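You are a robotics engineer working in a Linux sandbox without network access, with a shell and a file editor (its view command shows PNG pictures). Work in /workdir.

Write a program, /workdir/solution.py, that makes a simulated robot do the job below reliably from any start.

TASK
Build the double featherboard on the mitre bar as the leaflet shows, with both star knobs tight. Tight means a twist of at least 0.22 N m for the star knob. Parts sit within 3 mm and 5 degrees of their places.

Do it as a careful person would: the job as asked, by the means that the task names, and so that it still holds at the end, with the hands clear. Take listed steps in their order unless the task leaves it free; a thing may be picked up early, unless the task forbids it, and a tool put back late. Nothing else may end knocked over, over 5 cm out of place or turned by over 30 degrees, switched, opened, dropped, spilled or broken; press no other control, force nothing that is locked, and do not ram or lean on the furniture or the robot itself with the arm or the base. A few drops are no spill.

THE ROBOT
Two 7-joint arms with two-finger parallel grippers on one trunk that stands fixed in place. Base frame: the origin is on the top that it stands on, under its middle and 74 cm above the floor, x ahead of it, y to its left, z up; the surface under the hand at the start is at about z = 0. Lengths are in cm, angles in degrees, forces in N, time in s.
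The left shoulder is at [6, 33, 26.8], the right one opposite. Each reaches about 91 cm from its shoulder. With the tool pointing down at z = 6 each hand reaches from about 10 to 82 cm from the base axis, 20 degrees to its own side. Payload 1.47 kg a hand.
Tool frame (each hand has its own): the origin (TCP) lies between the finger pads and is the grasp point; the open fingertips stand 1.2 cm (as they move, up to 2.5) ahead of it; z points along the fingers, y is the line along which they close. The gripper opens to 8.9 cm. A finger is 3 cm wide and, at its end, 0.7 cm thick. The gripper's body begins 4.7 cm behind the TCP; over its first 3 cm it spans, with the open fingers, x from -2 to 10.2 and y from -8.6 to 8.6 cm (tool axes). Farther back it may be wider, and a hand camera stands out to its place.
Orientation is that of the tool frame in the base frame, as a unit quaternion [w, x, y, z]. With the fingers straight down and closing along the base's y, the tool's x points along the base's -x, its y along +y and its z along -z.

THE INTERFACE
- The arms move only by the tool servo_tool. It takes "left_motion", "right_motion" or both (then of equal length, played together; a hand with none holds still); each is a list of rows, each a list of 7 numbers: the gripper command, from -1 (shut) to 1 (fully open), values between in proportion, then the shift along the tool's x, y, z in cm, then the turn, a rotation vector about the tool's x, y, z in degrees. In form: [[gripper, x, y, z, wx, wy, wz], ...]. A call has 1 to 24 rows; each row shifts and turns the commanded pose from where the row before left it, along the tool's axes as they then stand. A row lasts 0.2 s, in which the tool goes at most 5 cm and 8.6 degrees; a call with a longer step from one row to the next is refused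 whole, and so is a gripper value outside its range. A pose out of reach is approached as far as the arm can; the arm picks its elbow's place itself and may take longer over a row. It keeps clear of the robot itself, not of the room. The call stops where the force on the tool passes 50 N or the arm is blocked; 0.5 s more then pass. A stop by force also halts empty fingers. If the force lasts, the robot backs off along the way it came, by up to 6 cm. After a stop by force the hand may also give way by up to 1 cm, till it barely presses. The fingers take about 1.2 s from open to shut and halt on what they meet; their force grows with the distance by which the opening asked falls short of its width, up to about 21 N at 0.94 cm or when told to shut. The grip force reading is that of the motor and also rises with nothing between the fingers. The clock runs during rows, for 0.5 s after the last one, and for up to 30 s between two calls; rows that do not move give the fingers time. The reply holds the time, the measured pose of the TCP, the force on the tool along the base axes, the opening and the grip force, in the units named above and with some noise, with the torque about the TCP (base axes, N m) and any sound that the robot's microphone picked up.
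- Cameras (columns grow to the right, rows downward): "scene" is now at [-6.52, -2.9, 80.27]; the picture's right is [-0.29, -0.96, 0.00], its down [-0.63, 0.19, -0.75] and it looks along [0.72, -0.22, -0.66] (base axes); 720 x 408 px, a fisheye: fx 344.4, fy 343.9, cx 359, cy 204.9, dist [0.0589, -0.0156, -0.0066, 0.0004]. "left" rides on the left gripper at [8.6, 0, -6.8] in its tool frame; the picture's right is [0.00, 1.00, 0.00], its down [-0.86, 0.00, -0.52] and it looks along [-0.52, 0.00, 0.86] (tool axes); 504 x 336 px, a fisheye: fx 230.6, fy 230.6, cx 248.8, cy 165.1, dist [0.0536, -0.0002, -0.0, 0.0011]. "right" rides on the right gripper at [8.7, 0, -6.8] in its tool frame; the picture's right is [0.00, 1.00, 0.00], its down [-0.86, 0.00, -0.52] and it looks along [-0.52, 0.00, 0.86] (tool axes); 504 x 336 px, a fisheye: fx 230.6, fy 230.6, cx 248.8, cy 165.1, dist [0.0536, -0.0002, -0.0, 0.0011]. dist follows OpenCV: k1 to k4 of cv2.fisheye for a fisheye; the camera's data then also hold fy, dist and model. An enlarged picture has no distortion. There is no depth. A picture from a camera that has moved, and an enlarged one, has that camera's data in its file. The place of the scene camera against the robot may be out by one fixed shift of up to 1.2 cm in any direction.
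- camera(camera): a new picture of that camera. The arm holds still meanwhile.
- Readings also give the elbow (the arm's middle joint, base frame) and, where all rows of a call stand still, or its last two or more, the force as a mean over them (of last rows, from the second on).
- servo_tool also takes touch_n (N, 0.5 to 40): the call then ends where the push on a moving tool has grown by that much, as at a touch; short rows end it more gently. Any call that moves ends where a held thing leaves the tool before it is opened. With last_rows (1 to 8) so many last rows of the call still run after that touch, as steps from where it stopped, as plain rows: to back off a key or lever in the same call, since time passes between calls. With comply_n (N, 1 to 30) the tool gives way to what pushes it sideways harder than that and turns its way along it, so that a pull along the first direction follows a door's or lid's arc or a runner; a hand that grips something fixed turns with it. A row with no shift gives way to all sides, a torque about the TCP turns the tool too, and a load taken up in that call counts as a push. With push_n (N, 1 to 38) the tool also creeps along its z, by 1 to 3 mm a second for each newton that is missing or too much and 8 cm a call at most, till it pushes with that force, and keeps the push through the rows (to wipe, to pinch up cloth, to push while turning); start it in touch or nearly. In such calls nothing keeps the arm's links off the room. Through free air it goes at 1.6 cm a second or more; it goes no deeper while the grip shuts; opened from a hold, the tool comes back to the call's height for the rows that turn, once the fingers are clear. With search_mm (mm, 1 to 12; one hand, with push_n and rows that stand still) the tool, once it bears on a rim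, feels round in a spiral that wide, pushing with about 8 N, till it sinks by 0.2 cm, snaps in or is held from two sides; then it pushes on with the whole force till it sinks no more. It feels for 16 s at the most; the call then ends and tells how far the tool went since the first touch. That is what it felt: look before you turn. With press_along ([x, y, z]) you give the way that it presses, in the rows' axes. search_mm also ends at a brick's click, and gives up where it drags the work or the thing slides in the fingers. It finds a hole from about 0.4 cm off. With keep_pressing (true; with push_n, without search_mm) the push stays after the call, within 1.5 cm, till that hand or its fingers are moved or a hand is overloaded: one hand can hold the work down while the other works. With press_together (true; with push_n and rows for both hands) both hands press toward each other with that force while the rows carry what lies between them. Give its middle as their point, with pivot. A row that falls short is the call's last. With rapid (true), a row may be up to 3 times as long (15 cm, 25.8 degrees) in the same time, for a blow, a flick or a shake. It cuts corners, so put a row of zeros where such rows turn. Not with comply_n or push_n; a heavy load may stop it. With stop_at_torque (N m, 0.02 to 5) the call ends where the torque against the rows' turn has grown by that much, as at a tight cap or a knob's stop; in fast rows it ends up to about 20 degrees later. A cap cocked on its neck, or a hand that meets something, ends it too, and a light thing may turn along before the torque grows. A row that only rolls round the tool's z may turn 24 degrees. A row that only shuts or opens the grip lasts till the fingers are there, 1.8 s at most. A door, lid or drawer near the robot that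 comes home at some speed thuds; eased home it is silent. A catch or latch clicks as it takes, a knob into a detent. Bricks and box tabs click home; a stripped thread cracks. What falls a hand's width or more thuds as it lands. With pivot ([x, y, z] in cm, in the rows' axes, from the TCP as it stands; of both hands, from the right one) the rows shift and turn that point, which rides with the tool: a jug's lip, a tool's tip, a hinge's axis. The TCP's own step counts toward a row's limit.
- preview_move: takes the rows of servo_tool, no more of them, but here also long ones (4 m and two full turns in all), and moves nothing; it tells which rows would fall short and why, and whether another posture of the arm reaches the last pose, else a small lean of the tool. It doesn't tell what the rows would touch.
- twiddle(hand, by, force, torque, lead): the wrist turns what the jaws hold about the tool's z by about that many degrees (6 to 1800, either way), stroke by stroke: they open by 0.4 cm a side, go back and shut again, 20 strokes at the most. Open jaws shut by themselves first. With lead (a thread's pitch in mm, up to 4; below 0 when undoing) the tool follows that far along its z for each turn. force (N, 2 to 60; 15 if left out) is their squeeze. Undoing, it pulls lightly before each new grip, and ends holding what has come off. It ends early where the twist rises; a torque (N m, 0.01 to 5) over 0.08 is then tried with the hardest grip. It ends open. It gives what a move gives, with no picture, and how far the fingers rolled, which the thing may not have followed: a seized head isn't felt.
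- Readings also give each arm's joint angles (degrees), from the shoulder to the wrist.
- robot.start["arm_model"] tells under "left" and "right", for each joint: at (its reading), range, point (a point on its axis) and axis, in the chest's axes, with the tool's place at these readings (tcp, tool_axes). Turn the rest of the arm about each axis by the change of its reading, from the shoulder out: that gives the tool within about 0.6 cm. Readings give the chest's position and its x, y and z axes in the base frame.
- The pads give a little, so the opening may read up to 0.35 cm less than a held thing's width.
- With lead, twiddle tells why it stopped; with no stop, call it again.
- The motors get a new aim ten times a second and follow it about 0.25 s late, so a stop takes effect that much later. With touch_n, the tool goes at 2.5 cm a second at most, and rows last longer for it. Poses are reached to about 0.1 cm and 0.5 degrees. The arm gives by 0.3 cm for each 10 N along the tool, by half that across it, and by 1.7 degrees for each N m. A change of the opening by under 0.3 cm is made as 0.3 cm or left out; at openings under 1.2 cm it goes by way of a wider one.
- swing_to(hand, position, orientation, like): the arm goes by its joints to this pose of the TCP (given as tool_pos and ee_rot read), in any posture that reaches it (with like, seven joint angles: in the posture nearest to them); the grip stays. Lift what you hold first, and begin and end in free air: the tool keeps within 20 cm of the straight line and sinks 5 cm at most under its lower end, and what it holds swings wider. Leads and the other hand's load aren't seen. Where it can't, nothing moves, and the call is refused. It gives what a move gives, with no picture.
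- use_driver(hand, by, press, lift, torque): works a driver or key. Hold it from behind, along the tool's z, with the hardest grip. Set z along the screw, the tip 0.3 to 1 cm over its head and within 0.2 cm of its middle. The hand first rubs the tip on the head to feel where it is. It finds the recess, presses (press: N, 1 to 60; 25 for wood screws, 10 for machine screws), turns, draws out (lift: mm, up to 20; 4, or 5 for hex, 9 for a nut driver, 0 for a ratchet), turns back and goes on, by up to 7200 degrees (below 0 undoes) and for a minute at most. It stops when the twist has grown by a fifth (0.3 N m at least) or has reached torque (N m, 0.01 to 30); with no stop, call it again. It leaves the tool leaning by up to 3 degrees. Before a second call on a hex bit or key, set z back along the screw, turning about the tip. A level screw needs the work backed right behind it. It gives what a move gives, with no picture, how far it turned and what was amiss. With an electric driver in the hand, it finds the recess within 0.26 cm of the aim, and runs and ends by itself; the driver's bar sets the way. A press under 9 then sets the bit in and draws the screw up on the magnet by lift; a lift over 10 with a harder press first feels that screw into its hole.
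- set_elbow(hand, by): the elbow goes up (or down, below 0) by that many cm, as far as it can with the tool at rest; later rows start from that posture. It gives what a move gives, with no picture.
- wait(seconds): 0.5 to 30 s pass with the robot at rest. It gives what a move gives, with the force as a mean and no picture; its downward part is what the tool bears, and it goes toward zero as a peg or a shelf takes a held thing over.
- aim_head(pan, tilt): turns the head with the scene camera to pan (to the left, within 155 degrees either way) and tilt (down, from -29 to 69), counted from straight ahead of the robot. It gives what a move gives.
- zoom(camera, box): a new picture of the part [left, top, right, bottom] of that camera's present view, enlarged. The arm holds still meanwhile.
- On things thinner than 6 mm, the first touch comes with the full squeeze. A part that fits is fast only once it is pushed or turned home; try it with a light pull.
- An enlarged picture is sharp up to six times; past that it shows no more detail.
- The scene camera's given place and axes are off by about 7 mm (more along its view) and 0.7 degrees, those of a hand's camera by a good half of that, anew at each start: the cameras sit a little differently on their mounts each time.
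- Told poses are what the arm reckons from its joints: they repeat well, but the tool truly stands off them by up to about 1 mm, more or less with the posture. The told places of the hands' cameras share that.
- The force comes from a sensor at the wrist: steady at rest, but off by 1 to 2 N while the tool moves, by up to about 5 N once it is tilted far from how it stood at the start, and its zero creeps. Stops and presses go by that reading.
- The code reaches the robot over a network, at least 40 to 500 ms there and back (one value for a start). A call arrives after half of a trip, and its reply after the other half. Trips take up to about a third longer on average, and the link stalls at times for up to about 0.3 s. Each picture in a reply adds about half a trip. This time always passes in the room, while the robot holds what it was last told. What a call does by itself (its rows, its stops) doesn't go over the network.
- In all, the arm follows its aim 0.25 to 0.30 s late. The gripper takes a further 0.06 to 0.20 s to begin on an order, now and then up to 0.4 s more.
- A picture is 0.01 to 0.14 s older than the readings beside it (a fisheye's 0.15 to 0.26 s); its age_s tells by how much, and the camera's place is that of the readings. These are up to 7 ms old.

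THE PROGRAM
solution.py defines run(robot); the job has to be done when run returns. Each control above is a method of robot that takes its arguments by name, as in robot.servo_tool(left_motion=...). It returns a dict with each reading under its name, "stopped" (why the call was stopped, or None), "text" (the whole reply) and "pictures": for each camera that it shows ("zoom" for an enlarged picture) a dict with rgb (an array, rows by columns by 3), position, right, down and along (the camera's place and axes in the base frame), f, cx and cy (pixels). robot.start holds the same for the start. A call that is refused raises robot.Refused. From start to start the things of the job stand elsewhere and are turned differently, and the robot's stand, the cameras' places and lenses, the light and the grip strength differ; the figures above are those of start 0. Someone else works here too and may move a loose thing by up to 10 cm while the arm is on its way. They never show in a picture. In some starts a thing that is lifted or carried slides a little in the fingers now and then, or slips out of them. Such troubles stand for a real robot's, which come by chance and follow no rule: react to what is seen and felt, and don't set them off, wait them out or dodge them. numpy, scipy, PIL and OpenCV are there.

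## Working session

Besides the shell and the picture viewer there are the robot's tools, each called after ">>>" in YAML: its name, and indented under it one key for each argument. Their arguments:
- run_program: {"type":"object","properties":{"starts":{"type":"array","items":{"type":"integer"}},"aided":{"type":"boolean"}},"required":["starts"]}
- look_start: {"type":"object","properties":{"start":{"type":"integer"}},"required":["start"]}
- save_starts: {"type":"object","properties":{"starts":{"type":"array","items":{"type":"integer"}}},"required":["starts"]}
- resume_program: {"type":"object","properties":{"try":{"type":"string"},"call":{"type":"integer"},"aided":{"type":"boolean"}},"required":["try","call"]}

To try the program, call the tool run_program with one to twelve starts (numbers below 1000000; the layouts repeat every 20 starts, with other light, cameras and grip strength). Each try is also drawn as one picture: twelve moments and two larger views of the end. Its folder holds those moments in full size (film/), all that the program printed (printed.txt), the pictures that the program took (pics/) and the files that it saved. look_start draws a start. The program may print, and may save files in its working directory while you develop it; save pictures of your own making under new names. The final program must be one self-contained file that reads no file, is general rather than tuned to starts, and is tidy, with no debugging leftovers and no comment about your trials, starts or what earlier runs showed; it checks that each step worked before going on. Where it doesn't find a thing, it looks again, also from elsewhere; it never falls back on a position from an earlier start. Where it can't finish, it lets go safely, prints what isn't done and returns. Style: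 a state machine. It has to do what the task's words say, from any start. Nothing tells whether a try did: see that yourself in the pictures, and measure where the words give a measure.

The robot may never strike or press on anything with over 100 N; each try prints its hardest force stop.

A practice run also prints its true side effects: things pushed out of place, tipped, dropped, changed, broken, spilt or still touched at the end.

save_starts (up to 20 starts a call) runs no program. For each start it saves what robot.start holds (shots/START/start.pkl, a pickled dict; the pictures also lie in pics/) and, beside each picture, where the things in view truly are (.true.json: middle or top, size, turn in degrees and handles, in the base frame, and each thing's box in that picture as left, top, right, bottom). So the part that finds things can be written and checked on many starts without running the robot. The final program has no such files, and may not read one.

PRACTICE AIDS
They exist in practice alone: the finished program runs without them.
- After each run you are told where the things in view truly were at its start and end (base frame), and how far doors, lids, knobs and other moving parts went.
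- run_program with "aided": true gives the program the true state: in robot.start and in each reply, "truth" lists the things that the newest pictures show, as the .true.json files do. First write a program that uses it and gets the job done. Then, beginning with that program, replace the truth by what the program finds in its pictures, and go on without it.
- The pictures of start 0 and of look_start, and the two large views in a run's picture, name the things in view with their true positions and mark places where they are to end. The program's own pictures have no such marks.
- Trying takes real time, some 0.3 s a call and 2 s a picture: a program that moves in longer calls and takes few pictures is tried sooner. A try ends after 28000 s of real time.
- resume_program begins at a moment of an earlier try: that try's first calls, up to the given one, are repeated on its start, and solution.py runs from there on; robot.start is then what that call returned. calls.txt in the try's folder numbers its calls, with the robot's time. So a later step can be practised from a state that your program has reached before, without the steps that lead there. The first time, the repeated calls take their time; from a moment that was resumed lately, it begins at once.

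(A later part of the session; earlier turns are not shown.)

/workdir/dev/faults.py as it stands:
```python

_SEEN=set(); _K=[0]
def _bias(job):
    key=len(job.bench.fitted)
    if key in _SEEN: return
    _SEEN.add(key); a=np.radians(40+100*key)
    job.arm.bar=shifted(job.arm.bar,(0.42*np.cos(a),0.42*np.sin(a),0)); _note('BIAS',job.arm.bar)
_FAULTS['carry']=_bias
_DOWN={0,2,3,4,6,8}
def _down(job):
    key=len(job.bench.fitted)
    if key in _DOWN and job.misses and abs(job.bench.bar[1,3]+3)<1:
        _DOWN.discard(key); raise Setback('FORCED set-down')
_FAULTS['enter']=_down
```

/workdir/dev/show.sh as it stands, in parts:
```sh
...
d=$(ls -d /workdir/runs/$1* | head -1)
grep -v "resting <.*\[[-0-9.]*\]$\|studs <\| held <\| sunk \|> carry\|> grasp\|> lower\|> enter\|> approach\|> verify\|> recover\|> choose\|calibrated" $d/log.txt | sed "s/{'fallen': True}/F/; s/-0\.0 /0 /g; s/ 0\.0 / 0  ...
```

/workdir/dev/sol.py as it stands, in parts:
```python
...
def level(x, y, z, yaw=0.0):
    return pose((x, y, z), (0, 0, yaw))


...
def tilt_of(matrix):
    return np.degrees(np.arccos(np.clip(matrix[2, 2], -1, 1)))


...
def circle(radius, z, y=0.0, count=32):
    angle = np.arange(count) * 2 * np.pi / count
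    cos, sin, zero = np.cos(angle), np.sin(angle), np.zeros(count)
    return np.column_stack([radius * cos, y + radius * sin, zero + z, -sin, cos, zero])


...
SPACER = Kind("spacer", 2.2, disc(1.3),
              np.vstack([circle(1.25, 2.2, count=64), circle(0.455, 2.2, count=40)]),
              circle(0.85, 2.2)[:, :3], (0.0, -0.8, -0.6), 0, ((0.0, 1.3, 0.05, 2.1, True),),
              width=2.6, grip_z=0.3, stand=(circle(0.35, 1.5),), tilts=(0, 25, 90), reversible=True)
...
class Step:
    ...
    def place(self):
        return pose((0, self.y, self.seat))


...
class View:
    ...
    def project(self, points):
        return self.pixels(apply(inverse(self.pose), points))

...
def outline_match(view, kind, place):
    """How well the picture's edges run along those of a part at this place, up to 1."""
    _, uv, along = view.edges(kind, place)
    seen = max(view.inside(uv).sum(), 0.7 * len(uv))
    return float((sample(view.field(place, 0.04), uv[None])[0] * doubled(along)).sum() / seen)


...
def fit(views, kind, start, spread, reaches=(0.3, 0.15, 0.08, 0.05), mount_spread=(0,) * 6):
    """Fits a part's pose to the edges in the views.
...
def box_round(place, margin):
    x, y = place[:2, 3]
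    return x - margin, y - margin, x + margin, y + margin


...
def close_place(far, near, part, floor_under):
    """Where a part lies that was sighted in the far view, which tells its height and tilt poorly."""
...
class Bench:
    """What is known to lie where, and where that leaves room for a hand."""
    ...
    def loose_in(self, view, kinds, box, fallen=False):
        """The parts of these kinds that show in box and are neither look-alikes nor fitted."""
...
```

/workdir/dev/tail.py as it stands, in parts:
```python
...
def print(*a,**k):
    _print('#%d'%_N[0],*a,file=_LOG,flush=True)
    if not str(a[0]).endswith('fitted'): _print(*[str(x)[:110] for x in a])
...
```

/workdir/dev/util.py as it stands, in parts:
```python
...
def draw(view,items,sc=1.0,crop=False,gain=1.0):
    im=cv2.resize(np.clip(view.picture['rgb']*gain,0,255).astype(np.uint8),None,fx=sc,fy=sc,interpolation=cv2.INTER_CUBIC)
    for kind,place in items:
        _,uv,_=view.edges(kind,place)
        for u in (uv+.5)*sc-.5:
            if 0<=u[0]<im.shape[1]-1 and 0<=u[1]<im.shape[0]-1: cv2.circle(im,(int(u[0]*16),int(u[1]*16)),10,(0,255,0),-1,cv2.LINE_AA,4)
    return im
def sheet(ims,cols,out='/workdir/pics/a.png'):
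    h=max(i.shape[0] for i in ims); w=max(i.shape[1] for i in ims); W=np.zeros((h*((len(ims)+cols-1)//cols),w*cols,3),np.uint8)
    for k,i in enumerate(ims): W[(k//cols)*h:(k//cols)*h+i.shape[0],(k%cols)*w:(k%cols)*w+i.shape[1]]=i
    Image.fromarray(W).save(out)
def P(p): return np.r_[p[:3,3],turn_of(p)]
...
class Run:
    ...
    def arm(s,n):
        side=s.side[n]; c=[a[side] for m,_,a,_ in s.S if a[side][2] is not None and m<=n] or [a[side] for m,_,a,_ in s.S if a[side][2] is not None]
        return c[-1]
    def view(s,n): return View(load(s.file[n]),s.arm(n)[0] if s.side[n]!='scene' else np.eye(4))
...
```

```bash
cd /workdir; f(){ awk -v a=$2 -v b=$3 '{n=$1; gsub("#","",n)} n+0>=a && n+0<=b' runs/070_start$1/log.txt | grep -v "resting <.*\[[-0-9.]*\]$\|studs <\|> recover\|> choose" | sed "s/{'fallen': True}/F/; s/-0\.0 /0 /g; s/ 0\.0 / 0 /g; s/|0\.0 /|0 /g"| cut -c1-200; }; echo == 8700 elbow; grep -E "^[0-9]+ \w+ left" runs/070_start8700/trace.txt | awk '{for(i=1;i<=NF;i++) if($i=="e" && $(i+1)>40) print}' | cut -c1-260 | head -20; echo; grep -n "DROP" runs/070_start8714/log.txt | cut -c1-150; f 8714 95 235 | head -90
```

```text
== 8700 elbow
229 servo_tool left 398.2 [31.2, 16.57, 8.09] F [-0.3, 0.1, 0.3] T [-0.02, -0.03, 0.0] w 4.24 e 44.0 j4 169.8 j7 -92.1 g 0.1  
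230 servo_tool left 399.4 [31.19, 16.55, 8.11] F [-0.3, -0.1, 0.3] T [0.01, -0.03, 0.01] w 4.24 e 44.09 j4 169.8 j7 -92.1 g 0.2  
232 servo_tool left 400.9 [31.18, 16.45, 8.13] F [0.0, -0.2, 0.3] T [0.03, 0.02, 0.01] w 4.24 e 43.89 j4 169.7 j7 -92.0 g 0.1  
235 servo_tool left 407.9 [32.37, 16.49, 6.83] F [-0.2, -0.5, -0.3] T [0.07, -0.04, 0.02] w 2.39 e 41.09 j4 167.7 j7 -89.6 g 27.9  
236 servo_tool left 409.9 [32.29, 16.49, 20.03] F [-0.3, -0.5, 0.3] T [0.06, -0.01, 0.02] w 2.39 e 52.42 j4 160.4 j7 -107.5 g 28.1  
242 servo_tool left 418.4 [42.52, 16.48, 7.18] F [0.0, 0.4, 0.8] T [0.08, -0.02, -0.01] w 2.39 e 40.1 j4 142.3 j7 -151.5 g 28.4  
243 servo_tool left 422.3 [42.57, 16.53, 4.61] F [-0.2, 0.6, 1.5] T [0.08, -0.04, 0.06] w 2.39 e 41.61 j4 141.1 j7 -154.5 g 27.6 stopped in row 16 (left hand): the force on the tool changed by as much as was asked; the commanded pose now lies on the row's line
244 servo_tool left 423.8 [42.55, 16.52, 4.6] F [-0.4, 0.4, 1.0] T [0.09, -0.03, 0.04] w 3.63 e 41.61 j4 141.1 j7 -154.5 g 0.0  
245 servo_tool left 425.3 [42.5, 18.14, 5.46] F [-0.5, 0.1, 0.7] T [0.07, -0.04, 0.06] w 3.63 e 41.51 j4 141.3 j7 -153.4 g 0.0  
246 servo_tool left 426.3 [42.49, 18.7, 5.8] F [0.0, 0.5, 0.8] T [0.05, -0.01, 0.0] w 3.63 e 41.38 j4 141.4 j7 -153.0 g 0.1  

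33:  #105 DROP 17.09 [('spacer', [33.5, 0.0, 3.2], 19.0, 90), ('spacer', [31.5, 13.0, 3.1], -90.0, 0)]
1912:  #320 DROP 8.99 [('spacer', [32.9, -1.7, 3.1], -22.0, 180), ('spacer', [28.6, -17.5, 5.6], -90.0, 0)]
1993:  #454 DROP 15.53 [('thick ', [25.9, -3.1, 2.6], -99.0, 25), ('thick ', [25.0, 13.0, 3.3], -90.0, 0)]
  #96 held <0.02 -0.00 2.73|-0.3 0.1 -90.3> <0.03 0.01 2.74|-0.3 0.5 -90.3> 0.87 spacer ref
#96 > carry 
  #105 DROP 17.09 [('spacer', [33.5, 0.0, 3.2], 19.0, 90), ('spacer', [31.5, 13.0, 3.1], -90.0, 0)]
#105 the spacer slipped in the fingers or out of them
#107 > verify 
  #115 verify <0.01 -0.01 0.00|0 0 0.0> 0.04 absent: [0.00]
#116 > approach 
  #120 loose  []
  #120 loose F []
  #121 loose  []
  #121 loose F [spacer<32.29 -0.22 3.01|-14.9 92.2 14.4> m0.79 t0.64]
  #121 grasp_for <32.23 -0.24 4.73|-3.2 -19.8 -18.4> 4.20
  #127 resting <32.32 -0.18 2.94|-14.4 92.5 13.8> [0.78 0.41]
  #127 resting <33.30 0.12 2.00|0 0 18.6> [0.50 0.33]
#127 the spacer does not lie as it seemed
#127 > approach 
  #127 grasp_for <32.23 -0.24 4.73|-3.2 -19.8 -18.4> 4.20
  #131 loose  []
  #131 loose F []
  #132 loose  []
  #132 loose F [spacer<31.41 13.09 2.00|0 0 0.0> m0.90 t1.09]
#132 the spacer has moved
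#132 > approach 
  #132 grasp_for <31.41 13.52 4.72|7.9 7.8 -90.0> 4.20
  #135 loose  [spacer<31.34 13.03 2.01|0 0 0.0> m0.93 t0.73]
  #135 loose F [spacer<31.34 13.03 2.00|0 0 0.0> m0.93 t0.73]
  #135 grasp_for <31.34 13.46 4.72|7.9 7.8 -90.0> 4.20
  #140 resting <31.40 13.02 2.00|0 0 -0.0> [0.88 0.90]
#140 > grasp 
  #140 grasp_for <31.40 13.44 4.72|7.9 7.8 -90.0> 4.20
  #144 held <-0.14 -0.00 2.74|7.8 -7.8 -90.2> <-0.16 0.01 2.75|7.6 -7.3 -90.3> 0.84 spacer ref
#144 > carry 
#149 > enter 
  #151 held <-0.14 0.01 2.74|7.6 -7.3 -90.3> <-0.15 0.01 2.74|7.5 -7.4 -90.3> 0.78 spacer 
  #153 sunk 8.97 seat 4.53 False [-0.20 -0.50 -0.10]
#153 > lower 
  #154 sunk 5.04 seat 4.53 False [-0.40 -0.70 0.20]
  #155 sunk 4.66 seat 4.53 True [-0.40 -0.60 0.90]
#155 > verify 
  #162 verify <0.03 -0.05 0.02|0 0 -0.0> 0.66 absent: [0.00]
#162 spacer fitted
#163 > approach 
  #167 loose  []
  #167 loose F []
  #168 loose  []
  #168 loose F []
#168 the spacer is no longer where it was
#168 > survey 
  #173 loose  [clamp <40.45 -12.73 2.79|0 0 0.1> m0.90 t0.94 maple <40.50 -36.57 1.97|0 0 -2.9> m0.91 t1.45 star k<29.64 -40.19 1.97|0 0 0.7> m0.79 t1.12 star k<29.65 -32.77 1.99|0 0 0.0> m0.79 t1.01]
  #173 loose  [thick <24.95 7.05 3.20|0 0 0.0> m0.90 t1.14 clamp <40.43 -12.81 2.78|0 0 0.1> m0.98 t0.98 thick <24.96 13.07 3.20|0 0 0.0> m0.85 t0.95]
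  #173 loose F []
  #173 loose F []
#173 > search 
  #176 loose F []
  #179 loose F [spacer<33.55 1.15 3.37|48.9 76.8 -51.1> m0.77 t1.08]
#179 > approach 
  #179 grasp_for <33.52 1.21 4.88|11.3 -17.8 64.1> 4.20
  #182 loose  []
  #182 loose F []
  #183 loose  []
  #183 loose F []
#183 the spacer is no longer where it was
#183 > survey 
  #188 loose  [clamp <40.44 -12.73 2.79|0 0 0.1> m0.90 t0.94 maple <40.49 -36.57 1.97|0 0 -2.9> m0.90 t1.43 star k<29.64 -40.19 1.97|0 0 0.6> m0.79 t1.12 star k<29.65 -32.77 1.98|0 0 0.0> m0.79 t1.01]
  #188 loose  [thick <24.94 7.04 3.20|0 0 0.0> m0.90 t1.13 clamp <40.43 -12.80 2.78|0 0 0.1> m0.98 t0.98 thick <24.96 13.08 3.20|0 0 0.0> m0.86 t0.97]
  #188 loose F []
  #188 loose F []
#188 > search 
  #191 loose F []
  #194 loose F [spacer<33.98 0.30 1.99|0 0 0.0> m0.62 t1.12]
#194 > approach 
  #197 loose  []
  #197 loose F []
  #198 loose  []
  #198 loose F []
#198 the spacer is no longer where it was
#198 > survey 
  #203 loose  [clamp <40.44 -12.73 2.79|0 0 0.1> m0.90 t0.94 maple <40.49 -36.57 1.97|0 0 -2.9> m0.90 t1.44 star k<29.64 -40.19 1.97|0 0 0.8> m0.80 t1.12 star k<29.65 -32.77 1.99|0 0 -0.0> m0.79 t1.01
  #203 loose  [thick <24.94 7.04 3.20|0 0 0.0> m0.89 t1.14 clamp <40.44 -12.81 2.77|0 0 0.1> m0.98 t0.98 thick <24.97 13.07 3.20|0 0 0.0> m0.86 t0.93]
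  #203 loose F []
  #203 loose F []
#203 > search 
  #206 loose F []
  #209 loose F []
  #212 loose F [spacer<25.55 6.73 2.00|0 0 -0.0> m0.62 t0.68]
#212 > approach 
  #215 loose  []
  #215 loose F []
  #216 loose  []
  #216 loose F [spacer<33.78 -1.07 3.74|-83.0 60.3 81.9> m0.83 t0.65]
```

```bash
cd /workdir/dev; grep -E "^ +#2[23][0-9] grasp_for" ../runs/070_start8700/log.txt | head -3; cat > t_side.py <<'EOF'
from util import *
r=Run('070_start8714'); ns=[n for n in r.file if 118<n<240 and r.side[n]!='scene' and n not in (135,140,144,151,161,162,163)]
print(ns)
ims=[]
for n in ns[:20]:
    v=r.view(n); im=draw(v,[],0.7); u=v.project(np.array([33.5,0,3.2]))*0.7
    cv2.circle(im,(int(u[0]),int(u[1])),3,(255,0,0),-1); cv2.putText(im,str(n),(5,20),0,0.7,(0,255,0),2); ims.append(im)
sheet(ims,5)
EOF
python3 t_side.py
```

```text
  #225 grasp_for <32.39 16.59 4.79|-0.2 -20.0 -1.0> 4.20
  #231 grasp_for <32.40 16.45 4.79|-0.2 -20.0 -1.0> 4.20
  #234 grasp_for <42.49 14.79 4.91|-6.5 -6.6 -90.0> 4.20
[120, 121, 127, 131, 132, 167, 168, 176, 179, 182, 183, 191, 194, 197, 198, 206, 209, 212, 215, 216, 219, 220, 226, 230, 231, 234, 235]
```

View /workdir/pics/a.png

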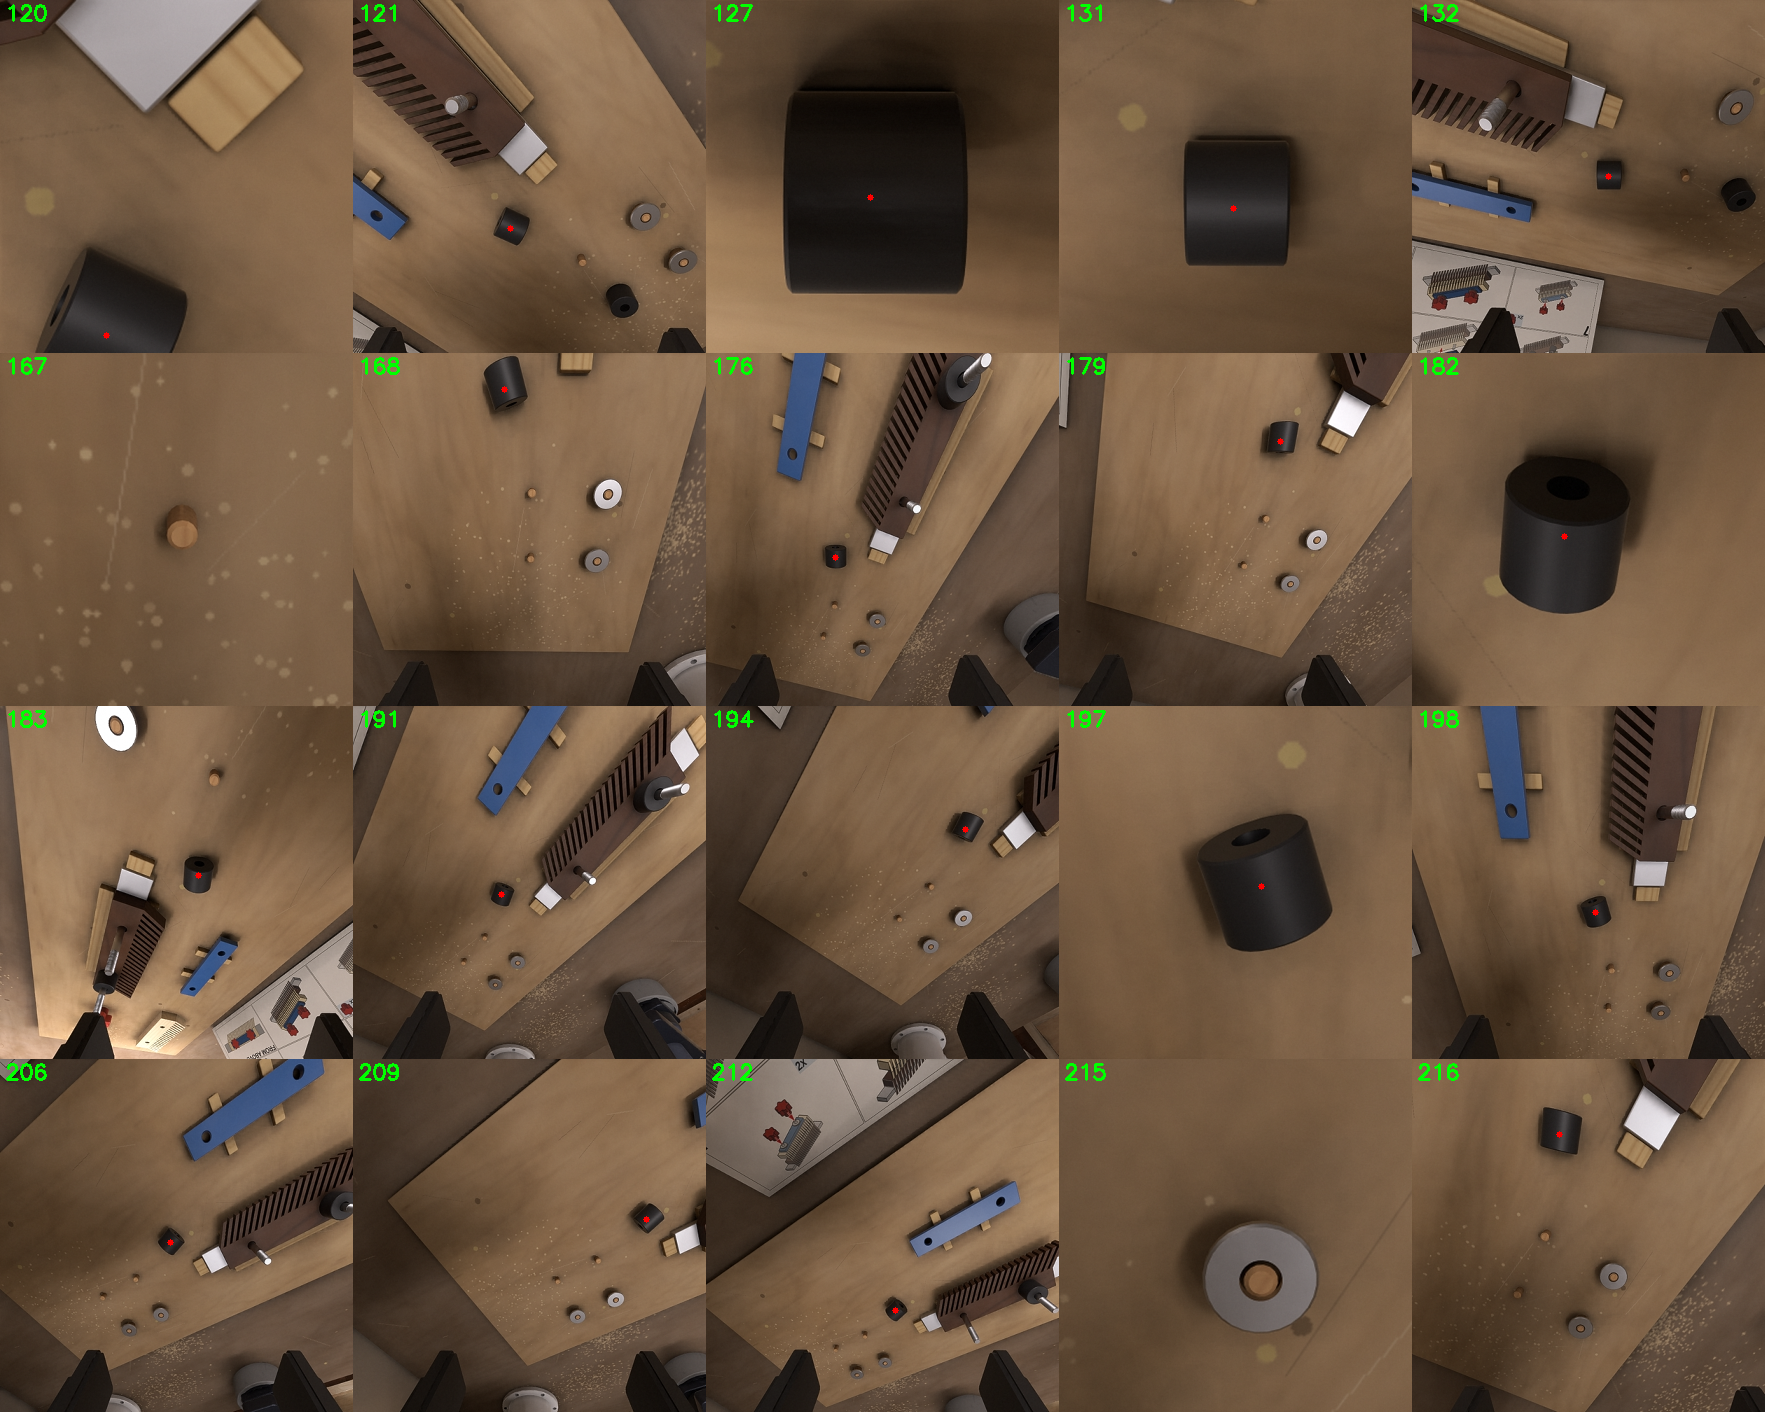

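```bash
cd /workdir/dev; cat > t_side2.py <<'EOF'
from util import *
r=Run('070_start8714')
b=Bench(); b.bar=r.arm(131)[2]; b.fitted.append(b.todo.pop(0))
c=level(33.5,0,2,0)
for n in (121,131,132,176,179,182,183,191,194,197,198,206,209,216):
    v=r.view(n); s=b.loose_in(v,[SPACER],box_round(c,3),fallen=True)
    print(n,[(np.round(x.middle,2),round(tilt_of(x.place)),round(np.degrees(np.arctan2(x.place[1,2],x.place[0,2]))),round(x.match,2),round(x.tint,2)) for x in s])
s=b.loose_in(r.view(121),[SPACER],box_round(c,3),fallen=True)[0]
cp=close_place(r.view(121),r.view(127),s,b.floor_under); print(P(cp.place),cp.match)
vs=[r.view(n) for n in (121,127,131,182,197)]
p=fit(vs,SPACER,s.place,(0.3,0.3,0.3,4,4,4))[0]; print(P(p),[round(outline_match(v,SPACER,p),2) for v in vs])
sheet([draw(r.view(127),[(SPACER,cp.place)],0.9,gain=1.8)]+[draw(v,[(SPACER,p)],0.9,gain=1.8) for v in vs],3)
EOF
python3 t_side2.py
```

```text
121 [(array([33.13, -0.18,  3.31]), 91, 29, 0.72, 0.73)]
131 [(array([33.4 , -0.03,  3.16]), 90, 109, 0.87, 0.92)]
132 [(array([33.26, -0.07,  3.5 ]), 89, 109, 0.82, 0.81)]
176 [(array([33.51, -0.09,  2.96]), 92, 108, 0.72, 1.11)]
179 [(array([34.11, -0.07,  3.36]), 93, 115, 0.78, 1.04)]
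182 [(array([33.48, -0.03,  3.09]), 90, -71, 0.97, 1.39)]
183 [(array([33.5 , -0.09,  2.95]), 88, 108, 0.95, 1.53)]
191 [(array([34.06, -0.1 ,  3.09]), 0, 0, 0.57, 0.89)]
194 [(array([34.12,  0.11,  3.1 ]), 0, 0, 0.62, 1.11)]
197 [(array([33.42, -0.11,  3.17]), 90, -71, 0.89, 1.05)]
198 [(array([33.45, -0.07,  2.99]), 91, 108, 0.74, 1.14)]
206 []
209 [(array([33.57, -0.32,  3.  ]), 90, -154, 0.76, 0.99)]
216 [(array([33.51, -0.18,  3.12]), 87, 109, 0.82, 0.92)]
[ 32.213  -0.621   3.212 -20.722  91.647  19.07 ] 0.4384800757856971
[ 32.036  -0.702   3.51  -20.102  91.116  18.916] [0.72, 0.44, 0.44, 0.27, 0.43]
```

View /workdir/pics/a.png

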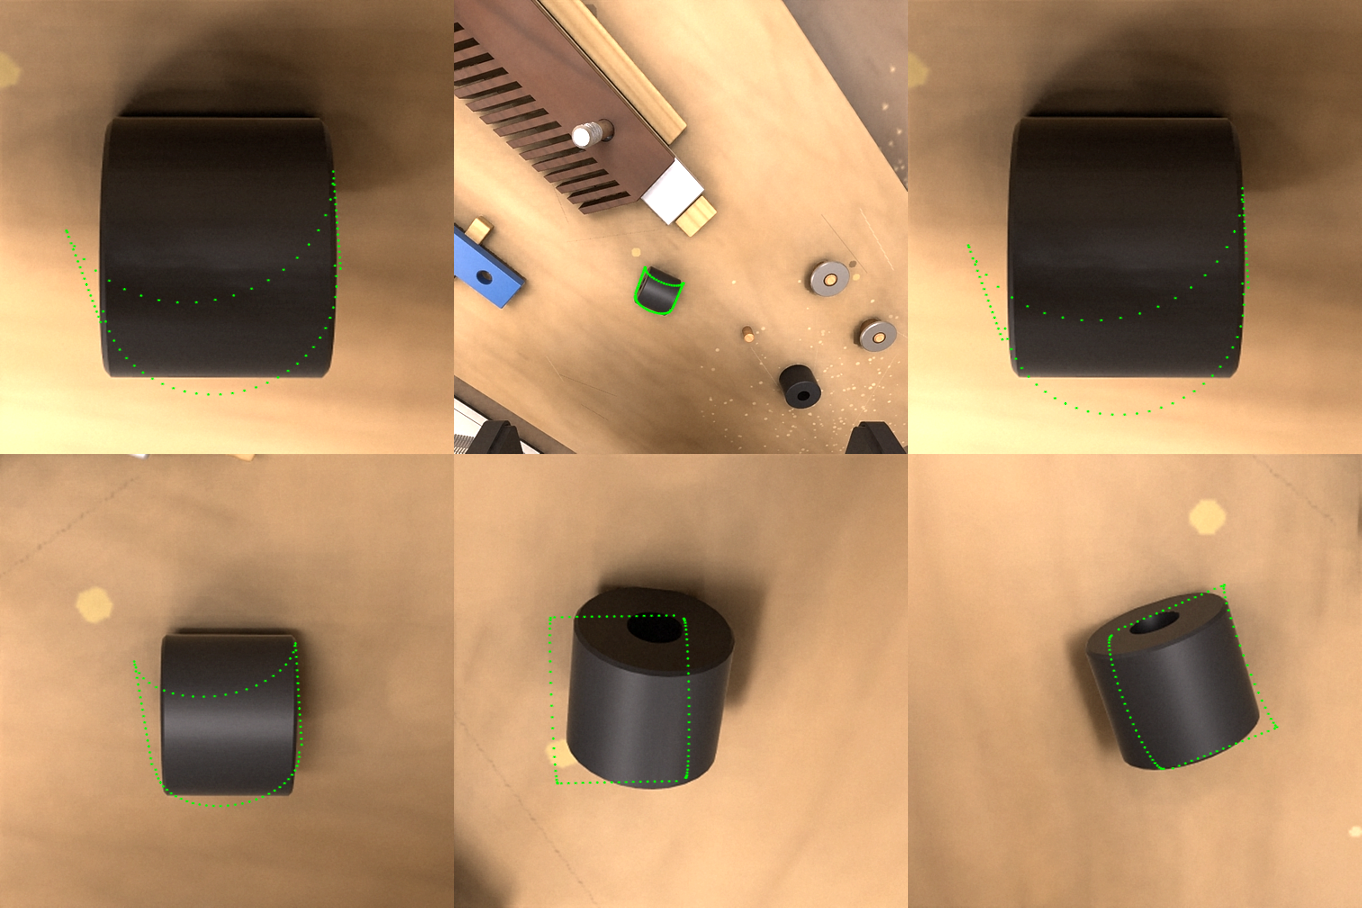

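```bash
cd /workdir && ls && wc -l src/*.py && cat dev/build.sh
```

```text
__pycache__
dev
old
pics
runs
shots
solution.py
src
start0
  108 src/1_geometry.py
  251 src/2_shapes.py
  435 src/3_vision.py
  268 src/4_arm.py
  241 src/5_bench.py
  580 src/6_job.py
 1883 total
#!/bin/bash
# build.sh            -> clean solution.py
# build.sh dev [run/job_N.pkl|-] [faults.py] -> with logging tail, resume state and faults
cd /workdir; cat src/[0-9]_*.py > solution.py; cp solution.py dev/sol.py
[ -n "$1" ] && cat dev/tail.py >> solution.py
if [ -n "$2" ] && [ "$2" != "-" ]; then python3 -c "
import sys,zlib,base64,re
print('_RESUME=(%s,%r)'%(re.search(r'job_(\d+)',sys.argv[1]).group(1),base64.b64encode(zlib.compress(open(sys.argv[1],'rb').read())).decode()))" "$2" >> solution.py; fi
[ -n "$3" ] && cat "$3" >> solution.py
python3 -m py_compile solution.py && python3 -m pyflakes dev/sol.py 2>/dev/null; true
```

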